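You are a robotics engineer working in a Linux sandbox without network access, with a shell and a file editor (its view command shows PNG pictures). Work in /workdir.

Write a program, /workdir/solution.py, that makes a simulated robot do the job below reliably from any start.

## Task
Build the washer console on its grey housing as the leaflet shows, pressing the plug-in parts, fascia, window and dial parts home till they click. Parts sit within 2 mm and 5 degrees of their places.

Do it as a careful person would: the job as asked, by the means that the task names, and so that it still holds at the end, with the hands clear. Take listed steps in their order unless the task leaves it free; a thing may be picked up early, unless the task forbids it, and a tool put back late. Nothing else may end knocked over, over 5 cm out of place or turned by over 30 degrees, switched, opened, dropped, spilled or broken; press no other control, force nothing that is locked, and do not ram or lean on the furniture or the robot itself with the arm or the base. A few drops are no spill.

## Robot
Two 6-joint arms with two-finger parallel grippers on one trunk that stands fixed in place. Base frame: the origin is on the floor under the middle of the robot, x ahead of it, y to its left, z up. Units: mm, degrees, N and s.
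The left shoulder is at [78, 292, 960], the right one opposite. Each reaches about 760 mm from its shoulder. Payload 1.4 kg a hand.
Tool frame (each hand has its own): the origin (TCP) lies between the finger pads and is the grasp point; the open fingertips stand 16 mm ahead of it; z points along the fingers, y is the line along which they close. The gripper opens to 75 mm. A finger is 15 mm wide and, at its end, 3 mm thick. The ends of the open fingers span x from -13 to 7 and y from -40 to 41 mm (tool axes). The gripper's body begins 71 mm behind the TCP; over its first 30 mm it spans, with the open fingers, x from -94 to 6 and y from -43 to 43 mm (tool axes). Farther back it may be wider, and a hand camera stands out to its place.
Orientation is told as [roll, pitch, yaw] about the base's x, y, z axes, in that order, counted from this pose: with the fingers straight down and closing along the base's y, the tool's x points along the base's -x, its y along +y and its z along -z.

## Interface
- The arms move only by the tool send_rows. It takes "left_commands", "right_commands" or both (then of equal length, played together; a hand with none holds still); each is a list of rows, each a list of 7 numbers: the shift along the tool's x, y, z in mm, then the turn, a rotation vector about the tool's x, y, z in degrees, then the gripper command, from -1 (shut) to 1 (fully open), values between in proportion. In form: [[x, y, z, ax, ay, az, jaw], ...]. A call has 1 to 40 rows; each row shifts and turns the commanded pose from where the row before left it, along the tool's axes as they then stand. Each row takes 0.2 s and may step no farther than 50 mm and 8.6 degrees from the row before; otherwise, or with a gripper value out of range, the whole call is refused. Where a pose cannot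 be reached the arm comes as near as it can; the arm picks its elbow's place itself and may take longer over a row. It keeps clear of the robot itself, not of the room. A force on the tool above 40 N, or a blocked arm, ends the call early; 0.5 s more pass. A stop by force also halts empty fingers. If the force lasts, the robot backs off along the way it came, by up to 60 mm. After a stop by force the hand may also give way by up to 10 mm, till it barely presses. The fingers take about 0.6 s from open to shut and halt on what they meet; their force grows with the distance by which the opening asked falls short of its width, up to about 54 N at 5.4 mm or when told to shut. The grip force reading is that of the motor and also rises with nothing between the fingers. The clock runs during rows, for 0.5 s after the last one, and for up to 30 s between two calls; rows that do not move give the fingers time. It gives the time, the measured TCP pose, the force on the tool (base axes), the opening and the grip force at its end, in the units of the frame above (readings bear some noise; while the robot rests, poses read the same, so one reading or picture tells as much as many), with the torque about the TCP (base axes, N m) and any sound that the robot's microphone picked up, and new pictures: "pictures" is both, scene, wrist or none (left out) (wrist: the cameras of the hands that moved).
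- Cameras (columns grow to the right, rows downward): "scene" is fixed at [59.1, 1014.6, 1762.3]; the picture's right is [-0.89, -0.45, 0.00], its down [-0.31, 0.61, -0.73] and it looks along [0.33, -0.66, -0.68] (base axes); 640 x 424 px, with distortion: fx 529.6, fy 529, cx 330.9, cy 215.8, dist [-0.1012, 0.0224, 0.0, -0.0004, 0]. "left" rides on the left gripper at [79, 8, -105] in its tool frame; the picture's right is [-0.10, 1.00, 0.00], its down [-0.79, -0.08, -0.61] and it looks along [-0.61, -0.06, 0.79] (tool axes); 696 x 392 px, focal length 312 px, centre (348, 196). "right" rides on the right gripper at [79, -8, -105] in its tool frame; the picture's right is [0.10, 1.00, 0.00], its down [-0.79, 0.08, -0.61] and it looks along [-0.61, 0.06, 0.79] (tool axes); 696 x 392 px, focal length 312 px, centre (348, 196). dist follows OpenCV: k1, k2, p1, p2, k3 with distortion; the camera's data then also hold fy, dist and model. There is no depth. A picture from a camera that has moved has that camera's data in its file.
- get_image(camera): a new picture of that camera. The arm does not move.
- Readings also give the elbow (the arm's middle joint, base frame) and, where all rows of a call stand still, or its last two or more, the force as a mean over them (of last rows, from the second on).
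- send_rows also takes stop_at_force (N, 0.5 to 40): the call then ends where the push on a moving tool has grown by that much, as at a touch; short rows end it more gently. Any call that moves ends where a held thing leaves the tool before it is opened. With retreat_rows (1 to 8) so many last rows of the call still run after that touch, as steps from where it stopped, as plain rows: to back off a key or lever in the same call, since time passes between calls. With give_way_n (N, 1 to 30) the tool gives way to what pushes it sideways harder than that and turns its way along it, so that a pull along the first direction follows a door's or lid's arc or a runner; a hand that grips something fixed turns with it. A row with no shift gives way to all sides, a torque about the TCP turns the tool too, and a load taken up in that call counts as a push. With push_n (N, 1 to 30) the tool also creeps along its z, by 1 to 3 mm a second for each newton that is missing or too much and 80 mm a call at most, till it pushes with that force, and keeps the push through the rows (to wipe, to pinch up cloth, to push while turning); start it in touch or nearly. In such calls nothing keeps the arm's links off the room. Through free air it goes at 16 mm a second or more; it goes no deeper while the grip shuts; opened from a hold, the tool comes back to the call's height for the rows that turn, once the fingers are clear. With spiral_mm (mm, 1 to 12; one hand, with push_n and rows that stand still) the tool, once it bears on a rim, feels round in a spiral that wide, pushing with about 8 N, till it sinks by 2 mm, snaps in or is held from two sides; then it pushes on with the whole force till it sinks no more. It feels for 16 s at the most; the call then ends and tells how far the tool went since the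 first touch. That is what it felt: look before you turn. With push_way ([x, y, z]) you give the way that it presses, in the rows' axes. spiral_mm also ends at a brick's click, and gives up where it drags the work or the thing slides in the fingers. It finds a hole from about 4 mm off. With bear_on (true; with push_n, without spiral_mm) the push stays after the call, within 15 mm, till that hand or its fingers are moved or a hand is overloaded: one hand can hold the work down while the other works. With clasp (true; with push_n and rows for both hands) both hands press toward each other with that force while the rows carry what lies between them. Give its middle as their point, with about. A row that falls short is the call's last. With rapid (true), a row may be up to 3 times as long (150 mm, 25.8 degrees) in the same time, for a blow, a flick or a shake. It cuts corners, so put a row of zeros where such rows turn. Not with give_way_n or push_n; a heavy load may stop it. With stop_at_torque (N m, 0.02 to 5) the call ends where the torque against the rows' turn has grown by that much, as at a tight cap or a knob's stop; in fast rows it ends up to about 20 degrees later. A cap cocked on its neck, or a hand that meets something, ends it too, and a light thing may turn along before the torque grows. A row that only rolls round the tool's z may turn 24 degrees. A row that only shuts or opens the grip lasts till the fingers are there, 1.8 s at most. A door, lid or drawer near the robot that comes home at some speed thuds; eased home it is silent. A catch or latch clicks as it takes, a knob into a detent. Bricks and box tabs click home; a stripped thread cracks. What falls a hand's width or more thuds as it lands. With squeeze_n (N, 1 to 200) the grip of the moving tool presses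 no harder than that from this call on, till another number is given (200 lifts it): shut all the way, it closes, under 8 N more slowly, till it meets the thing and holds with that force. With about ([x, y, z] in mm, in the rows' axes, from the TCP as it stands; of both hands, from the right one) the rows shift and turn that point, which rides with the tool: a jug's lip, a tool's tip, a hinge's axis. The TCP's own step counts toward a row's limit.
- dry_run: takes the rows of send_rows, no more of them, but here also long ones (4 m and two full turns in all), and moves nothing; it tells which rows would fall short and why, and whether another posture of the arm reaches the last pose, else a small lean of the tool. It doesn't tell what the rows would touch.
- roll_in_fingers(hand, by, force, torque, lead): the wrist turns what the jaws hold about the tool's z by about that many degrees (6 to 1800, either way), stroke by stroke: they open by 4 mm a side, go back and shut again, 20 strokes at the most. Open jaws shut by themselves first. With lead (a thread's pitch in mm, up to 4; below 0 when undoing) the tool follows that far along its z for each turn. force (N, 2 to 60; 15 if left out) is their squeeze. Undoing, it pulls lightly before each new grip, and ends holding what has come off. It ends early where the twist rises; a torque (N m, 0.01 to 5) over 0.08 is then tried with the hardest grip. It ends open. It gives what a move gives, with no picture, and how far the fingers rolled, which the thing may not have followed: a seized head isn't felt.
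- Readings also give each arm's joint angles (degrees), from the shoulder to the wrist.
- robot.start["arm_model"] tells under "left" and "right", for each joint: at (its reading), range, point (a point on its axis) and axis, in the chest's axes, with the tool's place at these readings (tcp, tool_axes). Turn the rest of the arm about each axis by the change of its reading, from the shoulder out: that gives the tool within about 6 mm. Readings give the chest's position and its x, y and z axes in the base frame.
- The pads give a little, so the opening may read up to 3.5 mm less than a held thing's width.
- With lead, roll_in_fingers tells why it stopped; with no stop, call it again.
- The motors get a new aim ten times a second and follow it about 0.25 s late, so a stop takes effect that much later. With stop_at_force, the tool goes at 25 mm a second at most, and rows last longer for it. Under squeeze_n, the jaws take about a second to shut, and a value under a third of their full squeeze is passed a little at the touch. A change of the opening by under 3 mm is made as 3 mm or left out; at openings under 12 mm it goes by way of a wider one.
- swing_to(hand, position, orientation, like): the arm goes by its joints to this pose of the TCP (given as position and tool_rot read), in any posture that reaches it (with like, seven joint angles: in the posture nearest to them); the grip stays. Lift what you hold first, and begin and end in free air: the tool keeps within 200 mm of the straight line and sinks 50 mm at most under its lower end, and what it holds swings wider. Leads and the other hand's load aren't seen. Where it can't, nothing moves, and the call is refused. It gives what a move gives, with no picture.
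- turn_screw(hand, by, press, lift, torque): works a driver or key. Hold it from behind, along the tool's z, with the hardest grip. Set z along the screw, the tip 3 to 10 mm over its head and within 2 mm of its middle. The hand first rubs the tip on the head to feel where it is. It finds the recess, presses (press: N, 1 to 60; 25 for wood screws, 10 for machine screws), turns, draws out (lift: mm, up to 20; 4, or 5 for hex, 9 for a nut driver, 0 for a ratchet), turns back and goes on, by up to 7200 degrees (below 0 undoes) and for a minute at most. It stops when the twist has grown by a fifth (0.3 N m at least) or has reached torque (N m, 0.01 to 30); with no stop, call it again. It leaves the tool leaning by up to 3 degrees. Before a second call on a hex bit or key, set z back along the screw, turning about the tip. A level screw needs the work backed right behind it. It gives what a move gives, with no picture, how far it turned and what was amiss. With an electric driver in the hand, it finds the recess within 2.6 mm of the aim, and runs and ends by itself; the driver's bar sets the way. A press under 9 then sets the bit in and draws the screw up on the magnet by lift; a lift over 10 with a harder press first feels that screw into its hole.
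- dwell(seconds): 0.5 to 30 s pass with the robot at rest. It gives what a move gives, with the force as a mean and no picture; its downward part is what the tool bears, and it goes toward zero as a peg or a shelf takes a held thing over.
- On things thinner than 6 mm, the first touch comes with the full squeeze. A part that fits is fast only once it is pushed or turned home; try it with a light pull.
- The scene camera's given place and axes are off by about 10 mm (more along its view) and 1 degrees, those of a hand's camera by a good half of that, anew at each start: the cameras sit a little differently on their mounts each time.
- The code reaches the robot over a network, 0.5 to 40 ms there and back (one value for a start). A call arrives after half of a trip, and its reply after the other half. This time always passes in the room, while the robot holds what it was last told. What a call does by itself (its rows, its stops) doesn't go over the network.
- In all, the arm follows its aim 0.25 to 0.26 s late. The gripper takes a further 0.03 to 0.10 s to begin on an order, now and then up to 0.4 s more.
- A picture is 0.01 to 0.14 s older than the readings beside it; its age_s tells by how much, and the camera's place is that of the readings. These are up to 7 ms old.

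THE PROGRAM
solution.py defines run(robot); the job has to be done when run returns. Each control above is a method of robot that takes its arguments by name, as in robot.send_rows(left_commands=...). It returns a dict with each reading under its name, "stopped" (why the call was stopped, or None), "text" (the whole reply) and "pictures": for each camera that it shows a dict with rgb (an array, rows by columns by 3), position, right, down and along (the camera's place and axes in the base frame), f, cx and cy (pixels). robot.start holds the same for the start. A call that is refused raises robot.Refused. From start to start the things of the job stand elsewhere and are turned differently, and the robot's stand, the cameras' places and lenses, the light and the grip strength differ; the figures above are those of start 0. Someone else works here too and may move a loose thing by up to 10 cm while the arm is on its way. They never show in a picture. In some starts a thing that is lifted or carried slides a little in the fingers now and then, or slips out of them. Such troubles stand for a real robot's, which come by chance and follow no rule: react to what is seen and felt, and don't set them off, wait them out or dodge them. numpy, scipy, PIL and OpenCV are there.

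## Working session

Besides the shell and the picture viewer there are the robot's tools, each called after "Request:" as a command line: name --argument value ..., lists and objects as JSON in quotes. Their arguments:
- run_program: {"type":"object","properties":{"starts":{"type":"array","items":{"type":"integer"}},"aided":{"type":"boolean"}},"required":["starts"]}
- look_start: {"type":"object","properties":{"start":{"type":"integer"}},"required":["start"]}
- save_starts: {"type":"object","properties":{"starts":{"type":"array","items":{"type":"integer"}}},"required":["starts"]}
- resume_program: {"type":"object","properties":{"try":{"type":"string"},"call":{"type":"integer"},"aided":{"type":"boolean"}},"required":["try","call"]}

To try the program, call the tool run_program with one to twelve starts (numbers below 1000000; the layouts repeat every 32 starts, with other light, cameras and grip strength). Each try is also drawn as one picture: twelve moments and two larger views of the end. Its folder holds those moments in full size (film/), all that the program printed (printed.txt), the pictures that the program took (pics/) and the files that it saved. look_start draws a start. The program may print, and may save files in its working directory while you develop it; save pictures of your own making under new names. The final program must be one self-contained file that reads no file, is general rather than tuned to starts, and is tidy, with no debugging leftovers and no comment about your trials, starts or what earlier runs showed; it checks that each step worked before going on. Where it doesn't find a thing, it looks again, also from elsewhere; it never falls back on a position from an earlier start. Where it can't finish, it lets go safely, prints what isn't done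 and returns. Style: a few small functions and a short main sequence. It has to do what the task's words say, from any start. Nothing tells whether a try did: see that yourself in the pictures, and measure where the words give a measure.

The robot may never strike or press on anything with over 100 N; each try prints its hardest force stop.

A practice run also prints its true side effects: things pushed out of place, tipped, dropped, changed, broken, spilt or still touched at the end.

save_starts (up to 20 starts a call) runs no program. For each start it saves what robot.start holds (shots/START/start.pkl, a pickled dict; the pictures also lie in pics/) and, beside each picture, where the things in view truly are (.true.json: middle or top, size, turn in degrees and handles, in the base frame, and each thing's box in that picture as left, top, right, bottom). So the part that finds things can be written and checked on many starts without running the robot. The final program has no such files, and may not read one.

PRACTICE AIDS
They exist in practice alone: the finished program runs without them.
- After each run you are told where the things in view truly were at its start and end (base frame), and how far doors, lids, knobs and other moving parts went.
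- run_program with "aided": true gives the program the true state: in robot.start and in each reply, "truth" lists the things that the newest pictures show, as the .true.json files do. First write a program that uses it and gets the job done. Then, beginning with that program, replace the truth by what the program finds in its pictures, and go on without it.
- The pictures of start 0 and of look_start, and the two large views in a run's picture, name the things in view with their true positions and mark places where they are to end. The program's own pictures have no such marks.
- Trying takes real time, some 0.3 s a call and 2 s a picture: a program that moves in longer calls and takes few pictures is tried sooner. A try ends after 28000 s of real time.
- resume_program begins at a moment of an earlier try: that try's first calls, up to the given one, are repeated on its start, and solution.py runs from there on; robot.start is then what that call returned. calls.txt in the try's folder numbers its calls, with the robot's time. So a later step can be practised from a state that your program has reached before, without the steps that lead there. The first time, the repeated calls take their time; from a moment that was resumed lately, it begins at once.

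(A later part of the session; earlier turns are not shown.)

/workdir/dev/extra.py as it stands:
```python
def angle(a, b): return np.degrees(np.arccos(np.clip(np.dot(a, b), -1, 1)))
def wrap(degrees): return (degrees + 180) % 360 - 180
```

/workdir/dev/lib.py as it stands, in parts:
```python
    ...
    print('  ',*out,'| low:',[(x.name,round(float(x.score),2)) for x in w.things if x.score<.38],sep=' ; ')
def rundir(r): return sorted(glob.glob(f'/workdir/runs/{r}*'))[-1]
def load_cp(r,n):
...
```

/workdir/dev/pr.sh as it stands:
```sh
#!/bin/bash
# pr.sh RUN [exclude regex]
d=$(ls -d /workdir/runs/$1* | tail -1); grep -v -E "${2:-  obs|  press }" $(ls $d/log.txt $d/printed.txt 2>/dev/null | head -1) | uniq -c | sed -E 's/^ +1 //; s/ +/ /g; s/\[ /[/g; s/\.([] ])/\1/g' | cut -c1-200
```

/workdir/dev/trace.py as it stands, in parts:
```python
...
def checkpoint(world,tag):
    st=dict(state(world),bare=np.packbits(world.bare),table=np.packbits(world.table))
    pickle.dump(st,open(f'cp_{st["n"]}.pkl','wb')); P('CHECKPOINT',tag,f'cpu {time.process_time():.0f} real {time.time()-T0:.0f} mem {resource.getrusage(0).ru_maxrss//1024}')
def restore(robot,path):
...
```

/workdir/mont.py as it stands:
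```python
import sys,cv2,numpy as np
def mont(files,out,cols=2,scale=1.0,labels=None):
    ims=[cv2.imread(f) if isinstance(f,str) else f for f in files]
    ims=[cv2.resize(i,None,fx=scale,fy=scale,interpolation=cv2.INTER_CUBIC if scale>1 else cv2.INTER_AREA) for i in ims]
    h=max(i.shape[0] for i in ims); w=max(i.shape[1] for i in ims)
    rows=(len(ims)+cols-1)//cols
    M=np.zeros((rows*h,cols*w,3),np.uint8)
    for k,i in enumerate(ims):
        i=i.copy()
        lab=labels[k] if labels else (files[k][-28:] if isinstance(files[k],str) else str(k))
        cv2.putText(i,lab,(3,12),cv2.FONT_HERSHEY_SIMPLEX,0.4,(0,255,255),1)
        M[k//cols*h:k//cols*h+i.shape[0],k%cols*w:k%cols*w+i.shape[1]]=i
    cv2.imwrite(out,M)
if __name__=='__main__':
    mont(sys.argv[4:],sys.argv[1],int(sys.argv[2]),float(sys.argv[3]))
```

```bash
cd /workdir; ls -d runs/061*; for s in 2 7 12 26; do echo "## $s"; grep -E "DROP|LOST|DONE" runs/061_start$s/log.txt | sed -E 's/ +/ /g; s/CHECKPOINT//; s/cpu.*//; s/row.*//' | tr '\n' ';'; echo; done
```

```text
runs/061_start12
runs/061_start2
runs/061_start26
runs/061_start7
## 2
 99 DROP board ; 169  DONE board ; 197 DROP key frame ; 261  DONE key frame ; 292 DROP relay ; 392  DONE relay ; 418 DROP relay ; 526  DONE relay ; 554 DROP capacitor ; 642  DONE capacitor ; 675 DROP buzzer ; 775  DONE buzzer ; 801 DROP display ; 905  DONE display ; 931 DROP rotor ;1025  DONE rotor ;1053 DROP light ring ;1112  DONE light ring ;1141 DROP red key ;1241  DONE red key ;1268 DROP blue key ;1329  DONE blue key ;1357 DROP grey key ;1463  DONE grey key ;1495 DROP grey key ;1555  DONE grey key ;1583 DROP grey key ;1669 DROP fascia ;1722  DONE grey key ;1753 DROP green key ;1877  DONE green key ;1942  DONE fascia ;1970 DROP window ;2558 LOST window the window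 lies in its seat but has not clicked;2587 DROP bezel ;2735  DONE bezel ;2764 DROP knob ;2818  DONE knob ;2848 DROP cap ;2929  DONE cap ;
## 7
 98 DROP board ; 167  DONE board ; 196 DROP key frame ; 270  DONE key frame ; 297 DROP relay ; 364  DONE relay ; 392 DROP relay ; 537  DONE relay ; 565 DROP capacitor ; 704  DONE capacitor ; 730 DROP buzzer ; 833 LOST buzzer the buzzer can't be found; 865 DROP display ;1042  DONE display ;1072 DROP rotor ;1166  DONE rotor ;1195 DROP light ring ;1252  DONE light ring ;1281 DROP red key ;1344  DONE red key ;1370 DROP blue key ;1420  DONE blue key ;1447 DROP grey key ;1506  DONE grey key ;1538 DROP grey key ;1607  DONE grey key ;1640 DROP grey key ;1710  DONE grey key ;1741 DROP green key ;3142 LOST green key the housing has moved;3181 DROP fascia ;3292  DONE fascia ;3321 DROP window ;3414  DONE window ;3441 DROP bezel ;3507  DONE bezel ;3534 DROP knob ;3603  DONE knob ;3653 DROP cap ;3806  DONE cap ;
## 12
 102 DROP board ; 164  DONE board ; 217 DROP key frame ; 283  DONE key frame ; 331 DROP relay ; 425  DONE relay ; 452 DROP relay ; 552  DONE relay ; 578 DROP capacitor ; 688  DONE capacitor ; 716 DROP buzzer ;1344  DONE buzzer ;1373 DROP display ;1506  DONE display ;1536 DROP rotor ;1646  DONE rotor ;1674 DROP light ring ;1739  DONE light ring ;1769 DROP red key ;1882  DONE red key ;1911 DROP blue key ;1963  DONE blue key ;1989 DROP grey key ;2040  DONE grey key ;2068 DROP grey key ;2132  DONE grey key ;2162 DROP grey key ;2309 LOST grey key the grey key can't be found;2340 DROP green key ;2466  DONE green key ;2494 DROP fascia ;2594  DONE fascia ;2626 DROP window ;2716  DONE window ;2746 DROP bezel ;2774  DONE bezel ;2799 DROP knob ;2880  DONE knob ;2909 DROP cap ;3004  DONE cap ;
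## 26
 100 DROP board ; 170  DONE board ; 199 DROP key frame ; 514  DONE key frame ; 542 DROP relay ; 599  DONE relay ; 628 DROP relay ; 870  DONE relay ; 897 DROP capacitor ; 990  DONE capacitor ;1020 DROP buzzer ;1138 LOST buzzer the buzzer can't be found;1170 DROP display ;1232  DONE display ;1263 DROP rotor ;1359  DONE rotor ;1385 DROP light ring ;1438  DONE light ring ;1468 DROP red key ;1543  DONE red key ;1568 DROP blue key ;1661  DONE blue key ;1689 DROP grey key ;1742  DONE grey key ;1769 DROP grey key ;1879  DONE grey key ;1907 DROP grey key ;1968  DONE grey key ;1995 DROP green key ;2061  DONE green key ;2090 DROP fascia ;2183  DONE fascia ;2214 DROP window ;2279  DONE window ;2306 DROP bezel ;2392  DONE bezel ;2440 DROP knob ;2510  DONE knob ;2538 DROP cap ;2630  DONE cap ;
```

```bash
cd /workdir; sed -i 's#d=$(ls -d /workdir/runs/$1\* | tail -1)#d=$(ls -d /workdir/runs/$1* | head -1)#' dev/pr.sh; sed -i "s#sorted(glob.glob(f'/workdir/runs/{r}\*'))\[-1\]#sorted(glob.glob(f'/workdir/runs/{r}*'))[0]#" dev/lib.py; grep -n "def rundir" dev/lib.py; F='there edges|guess|clear way|watcher|lined|shut'; dev/pr.sh 061_start2 | awk '$1>1942 && $1<2230' | grep -v -E "$F"; echo; dev/pr.sh 061_start7 | awk '$1>704 && $1<835' | grep -v -E "$F"; echo;  dev/pr.sh 061_start12 | awk '$1>2132 && $1<2310' | grep -v -E "$F"; echo;  dev/pr.sh 061_start26 | awk '$1>990 && $1<1140' | grep -v -E "$F"
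```

```text
73:def rundir(r): return sorted(glob.glob(f'/workdir/runs/{r}*'))[0]
1953 found window [479 -358 754] yaw 81 tilt 0 moved 8.3 0 best 0.44
1953 MOVE window right w 34 cost 0.1 final leans 0 0
1968 taken w 33.20 in hand [-0 -0.2 0.3 0.1 0.2 -0.6]
1970 DROP window row 9 of 18 at [456 -151 823] tilt 0
1971 TROUBLE the window has slipped out
1973 TROUBLE the window has slipped out
1974 recovered
1984 found window [500 -202 744] yaw -100 tilt 0 moved 83.9 0 best 0.35
1995 found window [501 -202 744] yaw -99 tilt 0 moved 1.3 0 best 0.27
1995 MOVE window right w 58 cost 0.0 final leans 0 0
2011 taken w 57.00 in hand [-0.6 0.1 -0.5 0.1 3.6 0 ]
2017 load [-2 -0.1 3.1 -0 -2 0.4] sup 0.71 base 0.78 w 57.00
2034 misfit is_in_mouth [2.5 1.6] [0.2 2.4 1.1 1.4 0.3 -0.1]
2037 load [-0.5 -0 -0.3 -0 1 0 ] sup 0.74 base 0.78 w 57.00
2043 misfit is_in_mouth [1.3 1.4] [-0.2 1.3 1.3 -0.2 0.1 0.1]
2050 PRESS False
2053 TROUBLE the window lies in its seat but has not clicked
2056 recovered
2067 found window [431 -100 779] yaw -88 tilt 1 moved 0.9 1 best 0.59
2067 misfit is_in_mouth [1.1 1.1] [0.8 0.7 0.9 0.6 0.2 0.1]
2084 PRESS False
2085 POKED False
2096 found window [431 -100 778] yaw -88 tilt 0 moved 0.4 1 best 0.51
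2096 MOVE window right w 58 cost 0.1 final leans 0 0
2111 taken w 57.20 in hand [0.3 -0 -0.1 -0.1 0.9 0.1]
2117 load [-0.1 -0.1 -0.1 -0.2 0.4 0.1] sup 0.72 base 0.77 w 57.20
2123 misfit is_in_mouth [1 0.8] [-0.8 -0.5 0.6 0.7 0 0 ]
2130 PRESS False
2133 TROUBLE the window lies in its seat but has not clicked
2136 recovered
2147 found window [430 -99 778] yaw -88 tilt 0 moved 1.4 0 best 0.55
2147 misfit is_in_mouth [1.2 0.8] [-0.6 -1 0.6 -0.2 0.3 0 ]
2163 PRESS False
2164 POKED False
2175 found window [430 -99 778] yaw -88 tilt 1 moved 0.3 1 best 0.59
2175 MOVE window right w 34 cost 0.4 final leans 15 15
2191 taken w 33.00 in hand [0.7 -0 0.3 0.2 -1.4 0.1]
2197 load [0.2 0.1 -0.2 0.2 0.3 -0.1] sup 0.71 base 0.79 w 33.00
2204 misfit is_in_mouth [0.8 2.7] [-0.2 0.7 1.7 0.4 -1.9 -0.2]
2211 PRESS False
2214 TROUBLE the window lies in its seat but has not clicked
2217 recovered
2228 found window [431 -99 778] yaw -89 tilt 1 moved 1.5 1 best 0.57
2228 misfit is_in_mouth [1.7 0.9] [-0.3 1.6 0.7 0.5 0.2 -0.2]

 714 found buzzer [364 114 748] yaw 14 tilt 0 moved 0.1 0 best 0.52
 714 MOVE buzzer left w 14 cost 0.0 final leans 15 15
 728 taken w 12.70 in hand [-1.5 0 -0.7 -0.1 -0.9 0.1]
 730 DROP buzzer row 23 of 32 at [515 129 800] tilt 1
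 731 TROUBLE the buzzer has slipped out
 732 TROUBLE the buzzer has slipped out
 735 recovered
 815 SWEEP 18
 833 LOST buzzer the buzzer can't be found

2143 found grey key [606 -120 754] yaw -6 tilt 1 moved 0.4 0 best 0.60
2143 MOVE grey key right w 14 cost 0.2 final leans 31 30
2160 taken w 12.60 in hand [-0.5 0.1 0.4 -0.5 -2.3 0.1]
2162 DROP grey key row 8 of 18 at [502 31 810] tilt 1
2163 TROUBLE the grey key has slipped out
2165 TROUBLE the grey key has slipped out
2166 recovered
2247 SWEEP 18
2309 LOST grey key the grey key can't be found

 999 found buzzer [656 4 748] yaw 0 tilt 0 moved 0.4 1 best 0.56
 999 MOVE buzzer right w 14 cost 0.5 final leans 45 45
1018 taken w 12.70 in hand [-0.2 0 -0.1 -0.1 -2.3 -0.1]
1020 DROP buzzer row 6 of 16 at [533 85 798] tilt 4
1021 TROUBLE the buzzer has slipped out
1023 TROUBLE the buzzer has slipped out
1025 recovered
1106 SWEEP 18
1138 LOST buzzer the buzzer can't be found
```

```bash
cd /workdir; F='there edges|guess|clear way|watcher|lined|shut|truth|recovered|taken'; dev/pr.sh 061_start12 | awk '$1>688 && $1<1345' | grep -v -E "$F" | cut -c1-120; echo; dev/pr.sh 061_start26 | awk '$1>170 && $1<871' | grep -v -E "$F" | cut -c1-120
```

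```text
 697 found buzzer [635 138 748] yaw 8 tilt 0 moved 1.7 0 best 0.51
 697 MOVE buzzer left w 14 cost 0.2 final leans 35 35
 716 DROP buzzer row 5 of 15 at [542 95 799] tilt 1
 717 TROUBLE the buzzer has slipped out
 718 TROUBLE the buzzer has slipped out
 731 found buzzer [584 109 747] yaw -57 tilt 69 moved 55.0 70 best 0.46
 741 found buzzer [584 109 747] yaw -58 tilt 70 moved 0.5 2 best 0.40
 741 MOVE none
 741 DRAG buzzer left [12.2 68.9 0 ] lean 25 roll -0.21 [12.7 -3.9 8.2]
 773 found buzzer [582 116 747] yaw -29 tilt 68 moved 63.3 27 best 0.39
 783 found buzzer [581 117 747] yaw -27 tilt 68 moved 0.4 2 best 0.37
 783 MOVE none
 783 DRAG buzzer left [11.4 69.1 0 ] lean 25 roll 0.11 [11.9 -4.8 8.3]
 815 found buzzer [581 120 747] yaw -23 tilt 60 moved 67.1 7 best 0.37
 825 found buzzer [580 120 747] yaw -36 tilt 50 moved 0.8 11 best 0.35
 825 MOVE none
 825 DRAG buzzer left [11.1 69.1 0 ] lean 20 roll -0.30 [11.9 -3.1 8.2]
 853 found buzzer [578 125 746] yaw -39 tilt 61 moved 64.9 19 best 0.35
 863 found buzzer [578 125 747] yaw -30 tilt 52 moved 0.7 11 best 0.33
 863 MOVE none
 863 DRAG buzzer left [33.5 61.4 0 ] lean 25 roll 0.00 [12.1 -3.8 6.1]
 893 found buzzer [577 127 747] yaw -53 tilt 54 moved 69.3 5 best 0.30
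 903 found buzzer [577 126 747] yaw -56 tilt 54 moved 0.5 2 best 0.27
 903 MOVE none
 903 DRAG buzzer left [10.4 69.2 0 ] lean 20 roll 0.24 [11.4 -4.8 7.7]
 933 found buzzer [575 131 747] yaw -67 tilt 54 moved 66.7 5 best 0.41
 943 found buzzer [575 130 747] yaw -65 tilt 54 moved 0.5 1 best 0.28
 943 MOVE none
 943 DRAG buzzer left [10 69.3 0 ] lean 25 roll 0.00 [12.4 -4.4 5.2]
1031 SWEEP 18
1031 found buzzer [574 145 747] yaw 3 tilt 49 moved 55.4 24 best 0.36
1050 found buzzer [574 145 747] yaw -121 tilt 59 moved 0.5 11 best 0.32
1050 MOVE none
1050 DRAG buzzer left [8.3 69.5 0 ] lean 20 roll -0.17 [13.5 -3.3 5.2]
1078 found buzzer [573 147 747] yaw 1 tilt 50 moved 67.7 9 best 0.35
1088 found buzzer [573 147 747] yaw 0 tilt 50 moved 0.4 0 best 0.28
1088 MOVE none
1088 DRAG buzzer left [8 69.5 0 ] lean 20 roll 0.17 [12.7 -4.6 7.2]
1177 SWEEP 18
1177 found buzzer [569 155 743] yaw -9 tilt 36 moved 64.2 80 best 0.29
1196 found buzzer [571 155 747] yaw -118 tilt 60 moved 4.4 90 best 0.32
1196 MOVE none
1196 DRAG buzzer left [7.1 69.6 0 ] lean 25 roll 0.00 [10.8 -2.7 7.8]
1224 found buzzer [567 167 747] yaw -67 tilt 57 moved 59.4 24 best 0.34
1244 found buzzer [567 167 747] yaw -75 tilt 57 moved 0.6 7 best 0.28
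1244 MOVE none
1244 DRAG buzzer left [5.8 69.8 0 ] lean 20 roll 0.09 [13.1 -4 5.9]
1264 found buzzer [565 187 747] yaw -74 tilt 52 moved 50.1 9 best 0.35
1274 found buzzer [565 187 747] yaw -77 tilt 52 moved 0.2 2 best 0.32
1274 MOVE buzzer left w 15 cost 1.4 via [384 478] tilt 52 leans 14 14
1293 load [0.1 0 -0.1 -0 -0.3 0.1] sup 0.60 base 0.00 w 12.60
1308 found buzzer [381 474 747] yaw -60 tilt 52 moved 0.2 10 best 0.36
1308 MOVE buzzer left w 14 cost 0.7 final leans 52 0
1329 load [0 -0.1 1.2 0.1 -1.6 0 ] sup 0.43 base 0.53 w 12.60
1336 misfit is_in_mouth [0.1 1.6] [-0.1 -0 1.5 -0.8 -0 0.4]
1340 # snap 
1341 PRESS True
1344 CHECKPOINT DONE buzzer cpu 523 real 1660 mem 627

 180 found key frame [562 396 746] yaw 83 tilt 0 moved 0.8 0 best 0.66
 180 MOVE key frame left w 22 cost 0.1 final leans 0 0
 199 DROP key frame row 10 of 21 at [504 229 799] tilt 1
 200 TROUBLE the key frame has slipped out
 201 TROUBLE the key frame has slipped out
 214 found key frame [532 277 752] yaw -97 tilt 140 moved 56.7 140 best 0.67
 224 found key frame [532 277 752] yaw -97 tilt 140 moved 0.4 0 best 0.65
 224 MOVE key frame left w 28 cost 0.3 via [352 522] tilt 140 leans 35 35
 240 TROUBLE the key frame is not in the fingers
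 253 found key frame [534 275 750] yaw 98 tilt 93 moved 3.1 126 best 0.34
 253 MOVE key frame left w 12 cost -0.4 via [364 521] tilt 51 leans 5 42
 273 load [0.2 0.1 -1.5 0.5 -0.7 -0.3] sup 0.78 base 0.00 w 11.80
 290 found key frame [379 523 751] yaw -80 tilt 90 moved 9.8 140 best 0.38
 290 MOVE key frame left w 12 cost -0.7 via [335 519] tilt 48 leans 0 42
 310 load [-0 0.2 -0.2 -0.4 -0.1 -0.2] sup 0.71 base 0.00 w 11.80
 328 found key frame [328 531 751] yaw -141 tilt 90 moved 9.4 42 best 0.29
 328 MOVE key frame left w 12 cost -0.7 via [335 519] tilt 48 leans 0 42
 346 load [-0.1 0.1 -1.2 -0.6 -0.7 -0 ] sup 0.72 base 0.00 w 11.80
 362 found key frame [330 530 751] yaw 37 tilt 90 moved 8.9 138 best 0.34
 362 MOVE key frame left w 12 cost -0.7 via [364 521] tilt 48 leans 0 42
 381 load [-0.1 -0.2 -1.8 -0.7 -2.4 0.1] sup 0.78 base 0.00 w 11.80
 398 found key frame [381 524 751] yaw 98 tilt 90 moved 11.0 43 best 0.33
 398 MOVE key frame left w 12 cost -0.7 via [364 521] tilt 48 leans 0 42
 416 load [-0.1 -0 -1.6 -0.9 -2.4 -0.2] sup 0.79 base 0.00 w 11.80
 433 found key frame [381 526 751] yaw 98 tilt 90 moved 11.3 43 best 0.33
 433 MOVE key frame left w 12 cost -0.7 via [364 521] tilt 48 leans 0 42
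 451 # stopped in row 7 (left hand): the held thing left the tool; the commanded pose is now the measured one
 451 TROUBLE stopped in row 7 (left hand): the held thing left the tool; the commanded pose is now the measured one
 452 TROUBLE the key frame has slipped out
 466 found key frame [361 523 746] yaw 99 tilt 0 moved 24.1 86 best 0.56
 476 found key frame [361 523 746] yaw 99 tilt 0 moved 0.7 0 best 0.68
 476 MOVE key frame left w 22 cost 0.0 final leans 0 0
 497 load [-0.2 -0.1 0.4 -0.2 -0.3 -0 ] sup 0.69 base 0.63 w 21.40
 506 misfit fit_in [0.6 0.3] [0.5 -0 0.2 0.1 -0 -0.1]
 511 misfit is_seated [0.4 0.2] [0.4 -0.1 0.1 -0 -0.1 -0 ]
 514 CHECKPOINT DONE key frame cpu 201 real 652 mem 627
 525 found relay [415 504 747] yaw -180 tilt 90 moved 0.9 1 best 0.72
 525 MOVE relay left w 19 cost 0.0 via [385 478] tilt 90 leans 0 0
 542 DROP relay row 4 of 13 at [401 494 776] tilt 90
 543 TROUBLE the relay has slipped out
 544 TROUBLE the relay has slipped out
 558 found relay [409 498 747] yaw 4 tilt 90 moved 9.2 8 best 0.59
 558 MOVE relay left w 19 cost 0.8 final leans 35 55
 581 load [-0.2 -0 0.3 0.4 -1 -0.2] sup 0.60 base 0.61 w 18.00
 588 misfit is_in_mouth [1.3 5.5] [1.2 0.6 5.4 2.8 -0.3 0.6]
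 595 # snap 
 596 PRESS True
 599 CHECKPOINT DONE relay cpu 219 real 743 mem 627
 608 found relay [469 514 747] yaw -61 tilt 90 moved 0.5 4 best 0.57
 608 MOVE relay left w 19 cost 0.1 via [385 478] tilt 90 leans 0 0
 628 DROP relay row 1 of 29 at [466 513 779] tilt 91
 629 TROUBLE the relay has slipped out
 630 TROUBLE the relay has slipped out
 643 found relay [468 513 748] yaw -60 tilt 90 moved 2.2 3 best 0.59
 643 MOVE relay left w 19 cost 0.1 via [505 502] tilt 90 leans 0 0
 661 load [-0 -0 -0.1 -0 0.1 -0.1] sup 0.46 base 0.00 w 18.30
 678 found relay [500 512 747] yaw -150 tilt 90 moved 1.6 0 best 0.61
 678 MOVE relay left w 19 cost 0.5 via [500 510] tilt 0 leans 35 55
 696 # stopped in row 6 (left hand): the held thing left the tool; the commanded pose is now the measured one
 696 TROUBLE stopped in row 6 (left hand): the held thing left the tool; the commanded pose is now the measured one
 697 TROUBLE the relay has slipped out
 710 found relay [489 526 747] yaw 29 tilt 90 moved 21.2 172 best 0.43
 720 found relay [490 526 747] yaw 29 tilt 90 moved 0.6 0 best 0.51
 720 MOVE relay left w 19 cost 0.8 via [380 486] tilt 0 leans 50 40
 737 load [-0.6 0 -0.1 -0 3.3 0.1] sup 0.48 base 0.00 w 18.30
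 754 found relay [377 486 747] yaw 60 tilt 90 moved 3.8 90 best 0.50
 754 MOVE relay left w 19 cost 0.0 via [505 502] tilt 90 leans 0 0
 775 load [-0 0 -0 -0.1 0.4 -0.2] sup 0.66 base 0.00 w 18.30
 792 found relay [501 511 747] yaw 28 tilt 90 moved 0.3 2 best 0.58
 792 MOVE relay left w 19 cost 0.6 via [500 510] tilt 0 leans 35 55
 811 load [-3.8 -0.1 5.6 0.2 2.9 -0.2] sup 0.58 base 0.62 w 18.00
 829 found relay [499 513 750] yaw -117 tilt 2 moved 4.7 0 best 0.52
 829 MOVE relay left w 19 cost 0.0 final leans 8 10
 851 load [0.5 -0 -0.9 -0.1 0.3 -0 ] sup 0.54 base 0.58 w 18.30
 862 misfit is_in_mouth [0.5 5.5] [-0 -0.5 5.4 -0.6 -0.1 -0.2]
 866 # snap 
 867 PRESS True
 870 CHECKPOINT DONE relay cpu 273 real 999 mem 627
```

```bash
cd /workdir; ls runs/061_start7/my | awk -F'[r.]' '$1>730 && $1<765' | grep r.jpg | tr '\n' ' '; python3 mont.py v/a.png 2 0.9 $(ls runs/061_start7/my/*r.jpg | awk -F'[/r]' '{n=substr($0,length($0)-8,4)+0} n>735 && n<752' | head -4)
```

```text
0738r.jpg 0742r.jpg 0745r.jpg 0749r.jpg 0753r.jpg 0756r.jpg 0761r.jpg 
```

View /workdir/v/a.png

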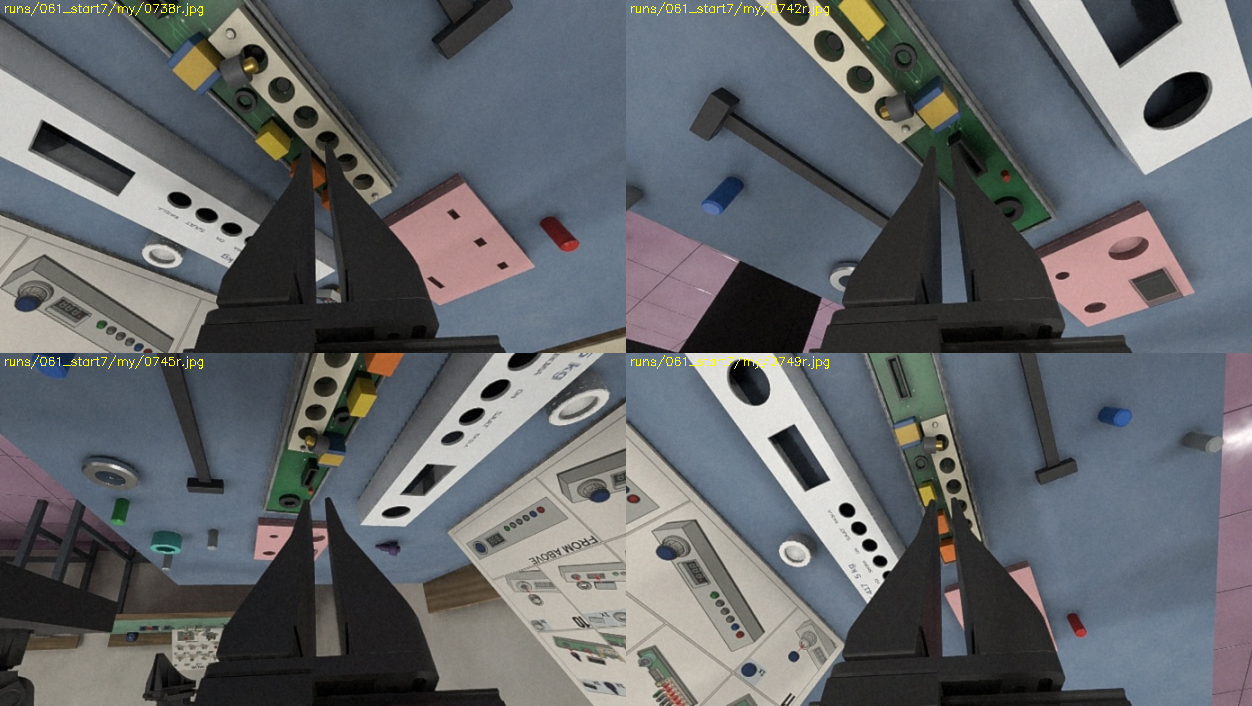

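```bash
cd /workdir; ls; ls src dev; wc -l src/*; cat dev/build.sh
```

```text
__pycache__
dev
exp
geo.py
k1.py
k2.py
lst.py
mont.py
pics
rot.py
runs
shots
solution.py
src
start0
tri.py
v
zoom.py
dev:
armfit.py
back.py
bfit.py
bfit2.py
big0.pkl
big12.pkl
big18.pkl
big3.pkl
big31.pkl
big5.pkl
big7.pkl
big8.pkl
bindims.py
binshape.py
binviews.py
build.sh
cal1.py
cams0.pkl
cams12.pkl
cams18.pkl
cams3.pkl
cams31.pkl
cams5.pkl
cams7.pkl
cams8.pkl
cand.py
cmp.py
colours.py
cpshow.py
crop.py
crops.py
dbg1.py
dragtest.py
droptest.py
ed.py
extra.py
ffit.py
fl1.pkl
flatscore.py
flatset.py
flip.py
flip2.py
fliptest.py
gt0.pkl
gt12.pkl
gt18.pkl
gt3.pkl
gt31.pkl
gt5.pkl
gt7.pkl
gt8.pkl
harness.py
keyvar.py
keyvar2.py
lay.py
lib.py
made_107.pkl
mkcp.py
ob1.pkl
ob2.pkl
off047_start104.pkl
off047_start105.pkl
off047_start106.pkl
off047_start107.pkl
off050_start108.pkl
off050_start109.pkl
off050_start110.pkl
off050_start111.pkl
off053_start112.pkl
off053_start113.pkl
off053_start114.pkl
off053_start115.pkl
off056_start116.pkl
off056_start118.pkl
off056_start120.pkl
off056_start122.pkl
offsurvey.py
ortho.py
par.pkl
par2.sh
pm.py
poses0.pkl
poses1.pkl
pr.sh
refind.py
refine.py
resttest.py
roughtest.py
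runs16.txt
shape.py
show.py
slidtest.py
small.py
small2.py
sol_056.py
sol_058.py
sol_059.py
src0
src1
src2
src3
src4
src5
stats.py
surveyonly.py
th0.pkl
th12.pkl
th18.pkl
th3.pkl
th31.pkl
th5.pkl
th7.pkl
th8.pkl
trace.py
unused.py
virtual.py
wincand.py
winvar.py
zoomthing.py

src:
a_geom.py
b_solid.py
c_parts.py
d_view.py
e_arm.py
f_plan.py
g_see.py
h_calib.py
i_find.py
j_look.py
k_work.py
    87 src/a_geom.py
   158 src/b_solid.py
   233 src/c_parts.py
   241 src/d_view.py
   236 src/e_arm.py
   356 src/f_plan.py
   117 src/g_see.py
    87 src/h_calib.py
   261 src/i_find.py
   161 src/j_look.py
   318 src/k_work.py
  2255 total
#!/bin/bash
# build.sh            final program;  build.sh t   with tracing;  build.sh t CHECKPOINT [steps]  resume
cd /workdir; cat src/[a-z]_*.py > solution.py
[ -n "$1" ] && cat dev/trace.py >> solution.py
[ -n "$2" ] && echo "RESUME='$(realpath $2)'; UPTO=${3:-99}" >> solution.py
python3 -c "import ast;ast.parse(open('solution.py').read())"; wc -l solution.py
```

```bash
cd /workdir; cat src/k_work*
```

```text
# ---------------------------------------------------------------- handling the parts

SQUEEZE = 30
ASIDE = [(0, 0), (0, 0), (1.2, 0), (-1.2, 0), (0, 1.2), (0, -1.2)]


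def check_reach(world, arm, pose):
    """Asks the robot whether the arm can get to a pose."""
    if not arm.can_follow(clear_route(world, arm, raised(pose, 40)) + [pose]):
        arm.setbacks.append((pose, 3))
        raise Trouble("a pose is out of reach")


def take(world, part, move):
    """Grips a part and lifts it."""
    arm, part.pose = move.arm, move.pick
    arm.grip(move.width + 9)
    travel(world, arm, raised(part.pose @ move.grasp, 40))
    check_there(world, arm, part)
    check_reach(world, arm, part.pose @ move.grasp)
    check_reach(world, arm, move.put @ move.grasp)
    arm.settle(raised(part.pose @ move.grasp, 14), within=1.5)
    check_there(world, arm, part)
    arm.settle(part.pose @ move.grasp, size=0.8)
    arm.grip(0, squeeze_n=SQUEEZE)
    if not 0.75 * move.width - 1 < arm.width < move.width + 3:
        arm.grip(move.width + 9)
        raise Trouble(f"the {part.name} is not in the fingers")
    arm.held, arm.in_hand, arm.gripped = part, inv(arm.tool()) @ part.pose, arm.width
    arm.in_hand[1, 3] -= (arm.in_hand @ move.grasp)[1, 3]
    arm.move([raised(arm.tool(), 35)], step=12)
    observe(world, [arm])


def carry(world, arm, pose):
    travel(world, arm, pose @ inv(arm.in_hand))


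def let_go(arm, gap):
    """Opens the fingers by `gap` and lifts them clear."""
    arm.held = None
    arm.grip(arm.width + gap)
    arm.ease(raised(arm.tool(), 10), 0.4)
    arm.move([raised(arm.tool(), 22)], step=12)


def set_down(world, arm, pose):
    """Stands the held part on the table."""
    part = arm.held
    carry(world, arm, raised(pose, 25))
    check_load(world, [arm])
    if not has_room(world, arm, raised(pose, 2)):
        pose = standing(part)
    arm.settle(raised(pose, 8) @ inv(arm.in_hand), within=1.5)
    observe(world, [arm])
    arm.ease(raised(pose, -1.5) @ inv(arm.in_hand), 0.6)
    part.pose = standing(part)
    let_go(arm, 9)


def call_watcher(world, arm, place):
    """Brings the other hand to where it can watch the work. Gives the arms that look on."""
    other = world.other(arm)
    other.jaw = NARROW
    for pose in watch_poses(world, other, arm, place)[:4]:
        with contextlib.suppress(Trouble):
            travel(world, other, pose)
            return [arm, other]
    return [arm]


def line_up(world, eyes, place, within):
    """Holds the part at `place()` till the pictures no longer change where the hand has to be."""
    arm = eyes[0]
    for _ in range(4):
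        before = arm.as_told(place() @ inv(arm.in_hand))
        arm.settle(place() @ inv(arm.in_hand), within, tries=2)
        observe(world, eyes)
        if length((arm.as_told(place() @ inv(arm.in_hand)) - before)[:2, 3]) < within:
            return


def lower(arm, place, high, low):
    """Lowers the held part with a small shake, which helps it to find its way in."""
    steps = int(high - low)
    levels = np.r_[np.linspace(high, low, steps), low, low, low]
    arm.shake([raised(place, level) @ inv(arm.in_hand) for level in levels], [0.5] * steps + [0.35, 0.2, 0])


def check_housing(world, eyes, outlines):
    """Finds the housing anew, and gives up on the move, if the pictures don't show it where it was."""
    housing = world.named("housing")[0]
    top = topmost(world, housing)
    if support(outlines, top) < 0.15 or housing.alarms < 2 and slid(outlines, top):
        housing.alarms += 1
        for arm in eyes[::-1]:
            park(world, arm)
        find_again(world, housing)
        raise Trouble("the housing has moved")


def is_in_mouth(part, place):
    beside, above = misfit(part, place)
    return beside < 2 and above < part.kind.entry + 1.5


def press_home(arm, place, point):
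    """Presses the held part into its place. A flat one that doesn't click is left there, for the fingertips."""
    part, flat = arm.held, arm.held.kind.loose > 0
    if not arm.press(place @ inv(arm.in_hand), apply(place, (*point, 0)), 24 if flat else 31) and flat:
        part.pose = raised(place, 1.5)
        let_go(arm, 5)
        raise Trouble(f"the {part.name} lies in its seat but has not clicked")


def fit_in(world, arm, host, seat, clicks):
    """Puts the held part into its seat on `host`, and presses it till it clicks if it is of that kind."""
    part, kind, heard, eyes = arm.held, arm.held.kind, arm.clicks, [arm]
    high = headroom(world.relief(part), kind, host.pose @ seat)
    carry(world, arm, raised(host.pose @ seat, high))
    for number, aside in enumerate(ASIDE):
        if len(eyes) == 1:
            eyes = call_watcher(world, arm, host.pose @ seat)
        check_housing(world, eyes, check_load(world, eyes))
        if not has_room(world, arm, raised(host.pose @ seat, kind.loose)):
            raise Trouble(f"the {part.name} has slid too far in the fingers")
        if not number and high > kind.entry + 25:
            line_up(world, eyes, lambda: raised(host.pose @ seat, high - 10), 2)
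        line_up(world, eyes, lambda: raised(host.pose @ shift(*aside) @ seat, kind.entry + 3.5), 0.8)
        lower(arm, host.pose @ shift(*aside) @ seat, kind.entry + 3.5, kind.loose - 3)
        observe(world, eyes)
        if not clicks and misfit(part, host.pose @ seat)[1] < (2.2 if kind.radius > 100 else 4 + kind.loose / 3):
            return eyes
        if clicks and arm.clicks == heard and is_in_mouth(part, host.pose @ seat):
            park(world, world.other(arm))
            eyes = [arm]
            press_home(arm, host.pose @ seat, clicks)
        if clicks and arm.clicks > heard:
            return eyes
        arm.ease(raised(host.pose @ seat, kind.entry + 8) @ inv(arm.in_hand), 0.5)
    raise Trouble(f"the {part.name} does not go in")


def poke(world, part, point):
    """Presses with the fingertips on a part that lies in the mouth of its seat. Gives whether it clicked."""
    arm, tool, opening = way_to_poke(world, part, point)
    hold = inv(part.pose) @ tool
    arm.grip(opening)
    travel(world, arm, raised(tool, 30))
    observe(world, [arm])
    arm.settle(raised(part.pose @ hold, 8))
    observe(world, [arm])
    arm.ease(raised(part.pose @ hold, -1), 0.5)
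    clicked = arm.press(raised(part.pose @ hold, -2), apply(part.pose, (*point, part.kind.height)))
    arm.move([raised(arm.tool(), 30)], step=10)
    return clicked


def drag(world, part, arm, tool, pull):
    """Lays the shut fingers on a part that can't be gripped where it lies, and draws it along."""
    hold = inv(part.pose) @ tool
    arm.grip(6)
    travel(world, arm, raised(tool, 30))
    check_there(world, arm, part)
    arm.setbacks.append((tool, 0.4))
    arm.settle(raised(part.pose @ hold, 10), within=1.5, size=0.6)
    check_there(world, arm, part)
    arm.ease(raised(part.pose @ hold, -1), 0.4)
    way = [shift(*pull * share) @ part.pose @ hold for share in (0, *np.linspace(0, 1, 8), 1, 1)]
    forces = [1] + [2.5] * 8 + [1, 0]
    part.pose = shift(*pull) @ part.pose
    arm.send([arm.pressing(pose, apply(pose, (0, 0, 16)), force) for pose, force in zip(way, forces)], step=4)
    arm.move([raised(way[-1], 35)], step=10)


def is_seated(world, eyes, part):
    """Whether a part that doesn't click has gone all the way down to its place."""
    place = inv(part.host.pose) @ part.pose
    observe(world, eyes)
    guesses = [raised(part.pose, height) for height in (0, 4, 8, 12)]
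    doubt = np.r_[1, 1, 1.5, np.full(3, 40 / part.kind.radius)]
    edges = best_guess(world, eyes, part, guesses, doubt, shift(*part.middle()))
    return edges > 0.2 and misfit(part, part.host.pose @ place)[1] < 2 + part.kind.loose / 3


def put_aside(world, arm):
    """Stands the held part on a bare spot near by, as it lies in the fingers; failing that, on what is under it."""
    part, relief = arm.held, world.relief(arm.held)
    puts = places_aside(world, relief, part)
    cost = awkwardness(arm, relief, raised(puts, 2) @ inv(arm.in_hand), round(arm.width) + 6)
    cost += length(puts[:, :3, 3] - part.pose[:3, 3]) / 300 + length(puts[:, :3, 0] - part.pose[:3, 0])
    for _ in range(5):
        if np.isfinite(cost.min(initial=np.inf)):
            put = puts[cost.argmin()]
            cost[length(puts[:, :3, 3] - put[:3, 3]) < 60] = np.inf
            with contextlib.suppress(Trouble):
                return set_down(world, arm, put)
    arm.ease(resting(relief, part) @ inv(arm.in_hand), 0.4)
    let_go(arm, 9)


def recover(world):
    """Lifts the hands clear, and puts down what they still hold."""
    for arm in world.arms:
        with contextlib.suppress(Trouble):
            arm.send([arm.aim] * 5)
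        with contextlib.suppress(Trouble):
            if arm.has_lost_load():
                part, arm.held = arm.held, None
                part.pose, part.fallen = resting(world.relief(part), part), True
                arm.grip(arm.gripped + 4)
            if arm.tool()[2, 3] < TABLE + 90:
                arm.move([raised(arm.tool(), 30)], step=10)
    for arm in world.arms:
        if arm.held:
            with contextlib.suppress(Trouble):
                put_aside(world, arm)


def locate(world, part):
    """Takes a fresh look at a loose part, and one more if it had moved."""
    before = part.middle()
    find_again(world, part)
    if length(part.middle() - before) > 20:
        find_again(world, part)


def carry_out(world, part, move, host=None, clicks=None):
    """Makes one move with a part. Gives whether it is built in then."""
    arm, heard = move.arm, move.arm.clicks
    seat = inv(host.pose) @ raised(move.put, -part.kind.loose) if move.final else None
    try:
        take(world, part, move)
        if not move.final:
            set_down(world, arm, move.put)
            return False
        eyes = fit_in(world, arm, host, seat, clicks)
    except Trouble:
        if not (clicks and move.final and arm.clicks > heard):
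            arm.setbacks.append(((move.put if arm.held else move.pick) @ move.grasp, 0.4))
            raise
    part.pose, part.host = host.pose @ seat, host
    with contextlib.suppress(Trouble):
        let_go(arm, 5)
        if not clicks and not is_seated(world, eyes, part):
            part.host = None
        park(world, world.other(arm))
    return part.host is host


def lies_at(part, place):
    """Whether a loose part lies in the mouth of its place, in any of the turns in which it looks the same."""
    return any(is_in_mouth(part, place @ turn(2, yaw)) for yaw in np.linspace(0, 360, part.kind.turns, endpoint=False))


def clear_beside(world, part):
    """Moves aside the loose part that lies nearest to one that the hands can't get at."""
    gaps = {other: other.distance(part.corners()).min() for other in world.things
            if other.kind.grips and not other.host and other is not part}
    nearest = min(gaps, key=gaps.get, default=None)
    if gaps.get(nearest, np.inf) > 80:
        raise Trouble(f"no way to take the {part.name}")
    find_again(world, nearest)
    if not (move := rough_move(world, nearest)):
        raise Trouble(f"the {nearest.name} is in the way of the {part.name}")
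    carry_out(world, nearest, move)


def advance(world, part, host, place, clicks):
    """Brings a part one move nearer to its place. Gives whether it is built in then."""
    move = next_move(world, part, host.pose @ shift(*place))
    if (not move or move.cost > 6) and (way := way_to_drag(world, part)):
        drag(world, part, *way)
    elif not move:
        clear_beside(world, part)
    else:
        return carry_out(world, part, move, host, clicks)
    return False


def install(world, name, host_name, place, clicks):
    """One step of the leaflet. It begins anew, from a fresh look, whenever something goes wrong."""
    part = min((thing for thing in world.named(name) if not thing.host), key=lambda thing: abs(thing.middle()[0] - 250))
    host, why, poked = world.named(host_name)[0], f"the {name} does not stay in its place", False
    for _ in range(14):
        try:
            if any(arm.held for arm in world.arms):
                raise Trouble(why)
            locate(world, part)
            if world.group(host) == [host] and not host.host:
                find_again(world, host)
            poked = clicks and not poked and lies_at(part, host.pose @ shift(*place))
            if poke(world, part, clicks) if poked else advance(world, part, host, place, clicks):
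                part.pose, part.host = host.pose @ shift(*place), host
                return
        except (Trouble, ValueError) as trouble:  # a ValueError: a fit or a plan had nothing to go by
            why = str(trouble)
            recover(world)
    raise Lost(why)


def run(robot):
    world, to_do = World(robot), list(STEPS)
    try:
        survey(world)
        lay = world.named("board")[0].middle()
        while to_do:
            install(world, *to_do[0])
            if to_do.pop(0) is STEPS[0] and not world.named("board rest"):
                look_for(world, ["board rest"], look_around(world, lay, 220))
    except (Trouble, Lost, ValueError) as trouble:
        print(f"Stopped: {trouble}. Not built in: {', '.join(step[0] for step in to_do)}.")
        recover(world)
    for arm in world.arms * 2:
        with contextlib.suppress(Trouble):
            park(world, arm)
```

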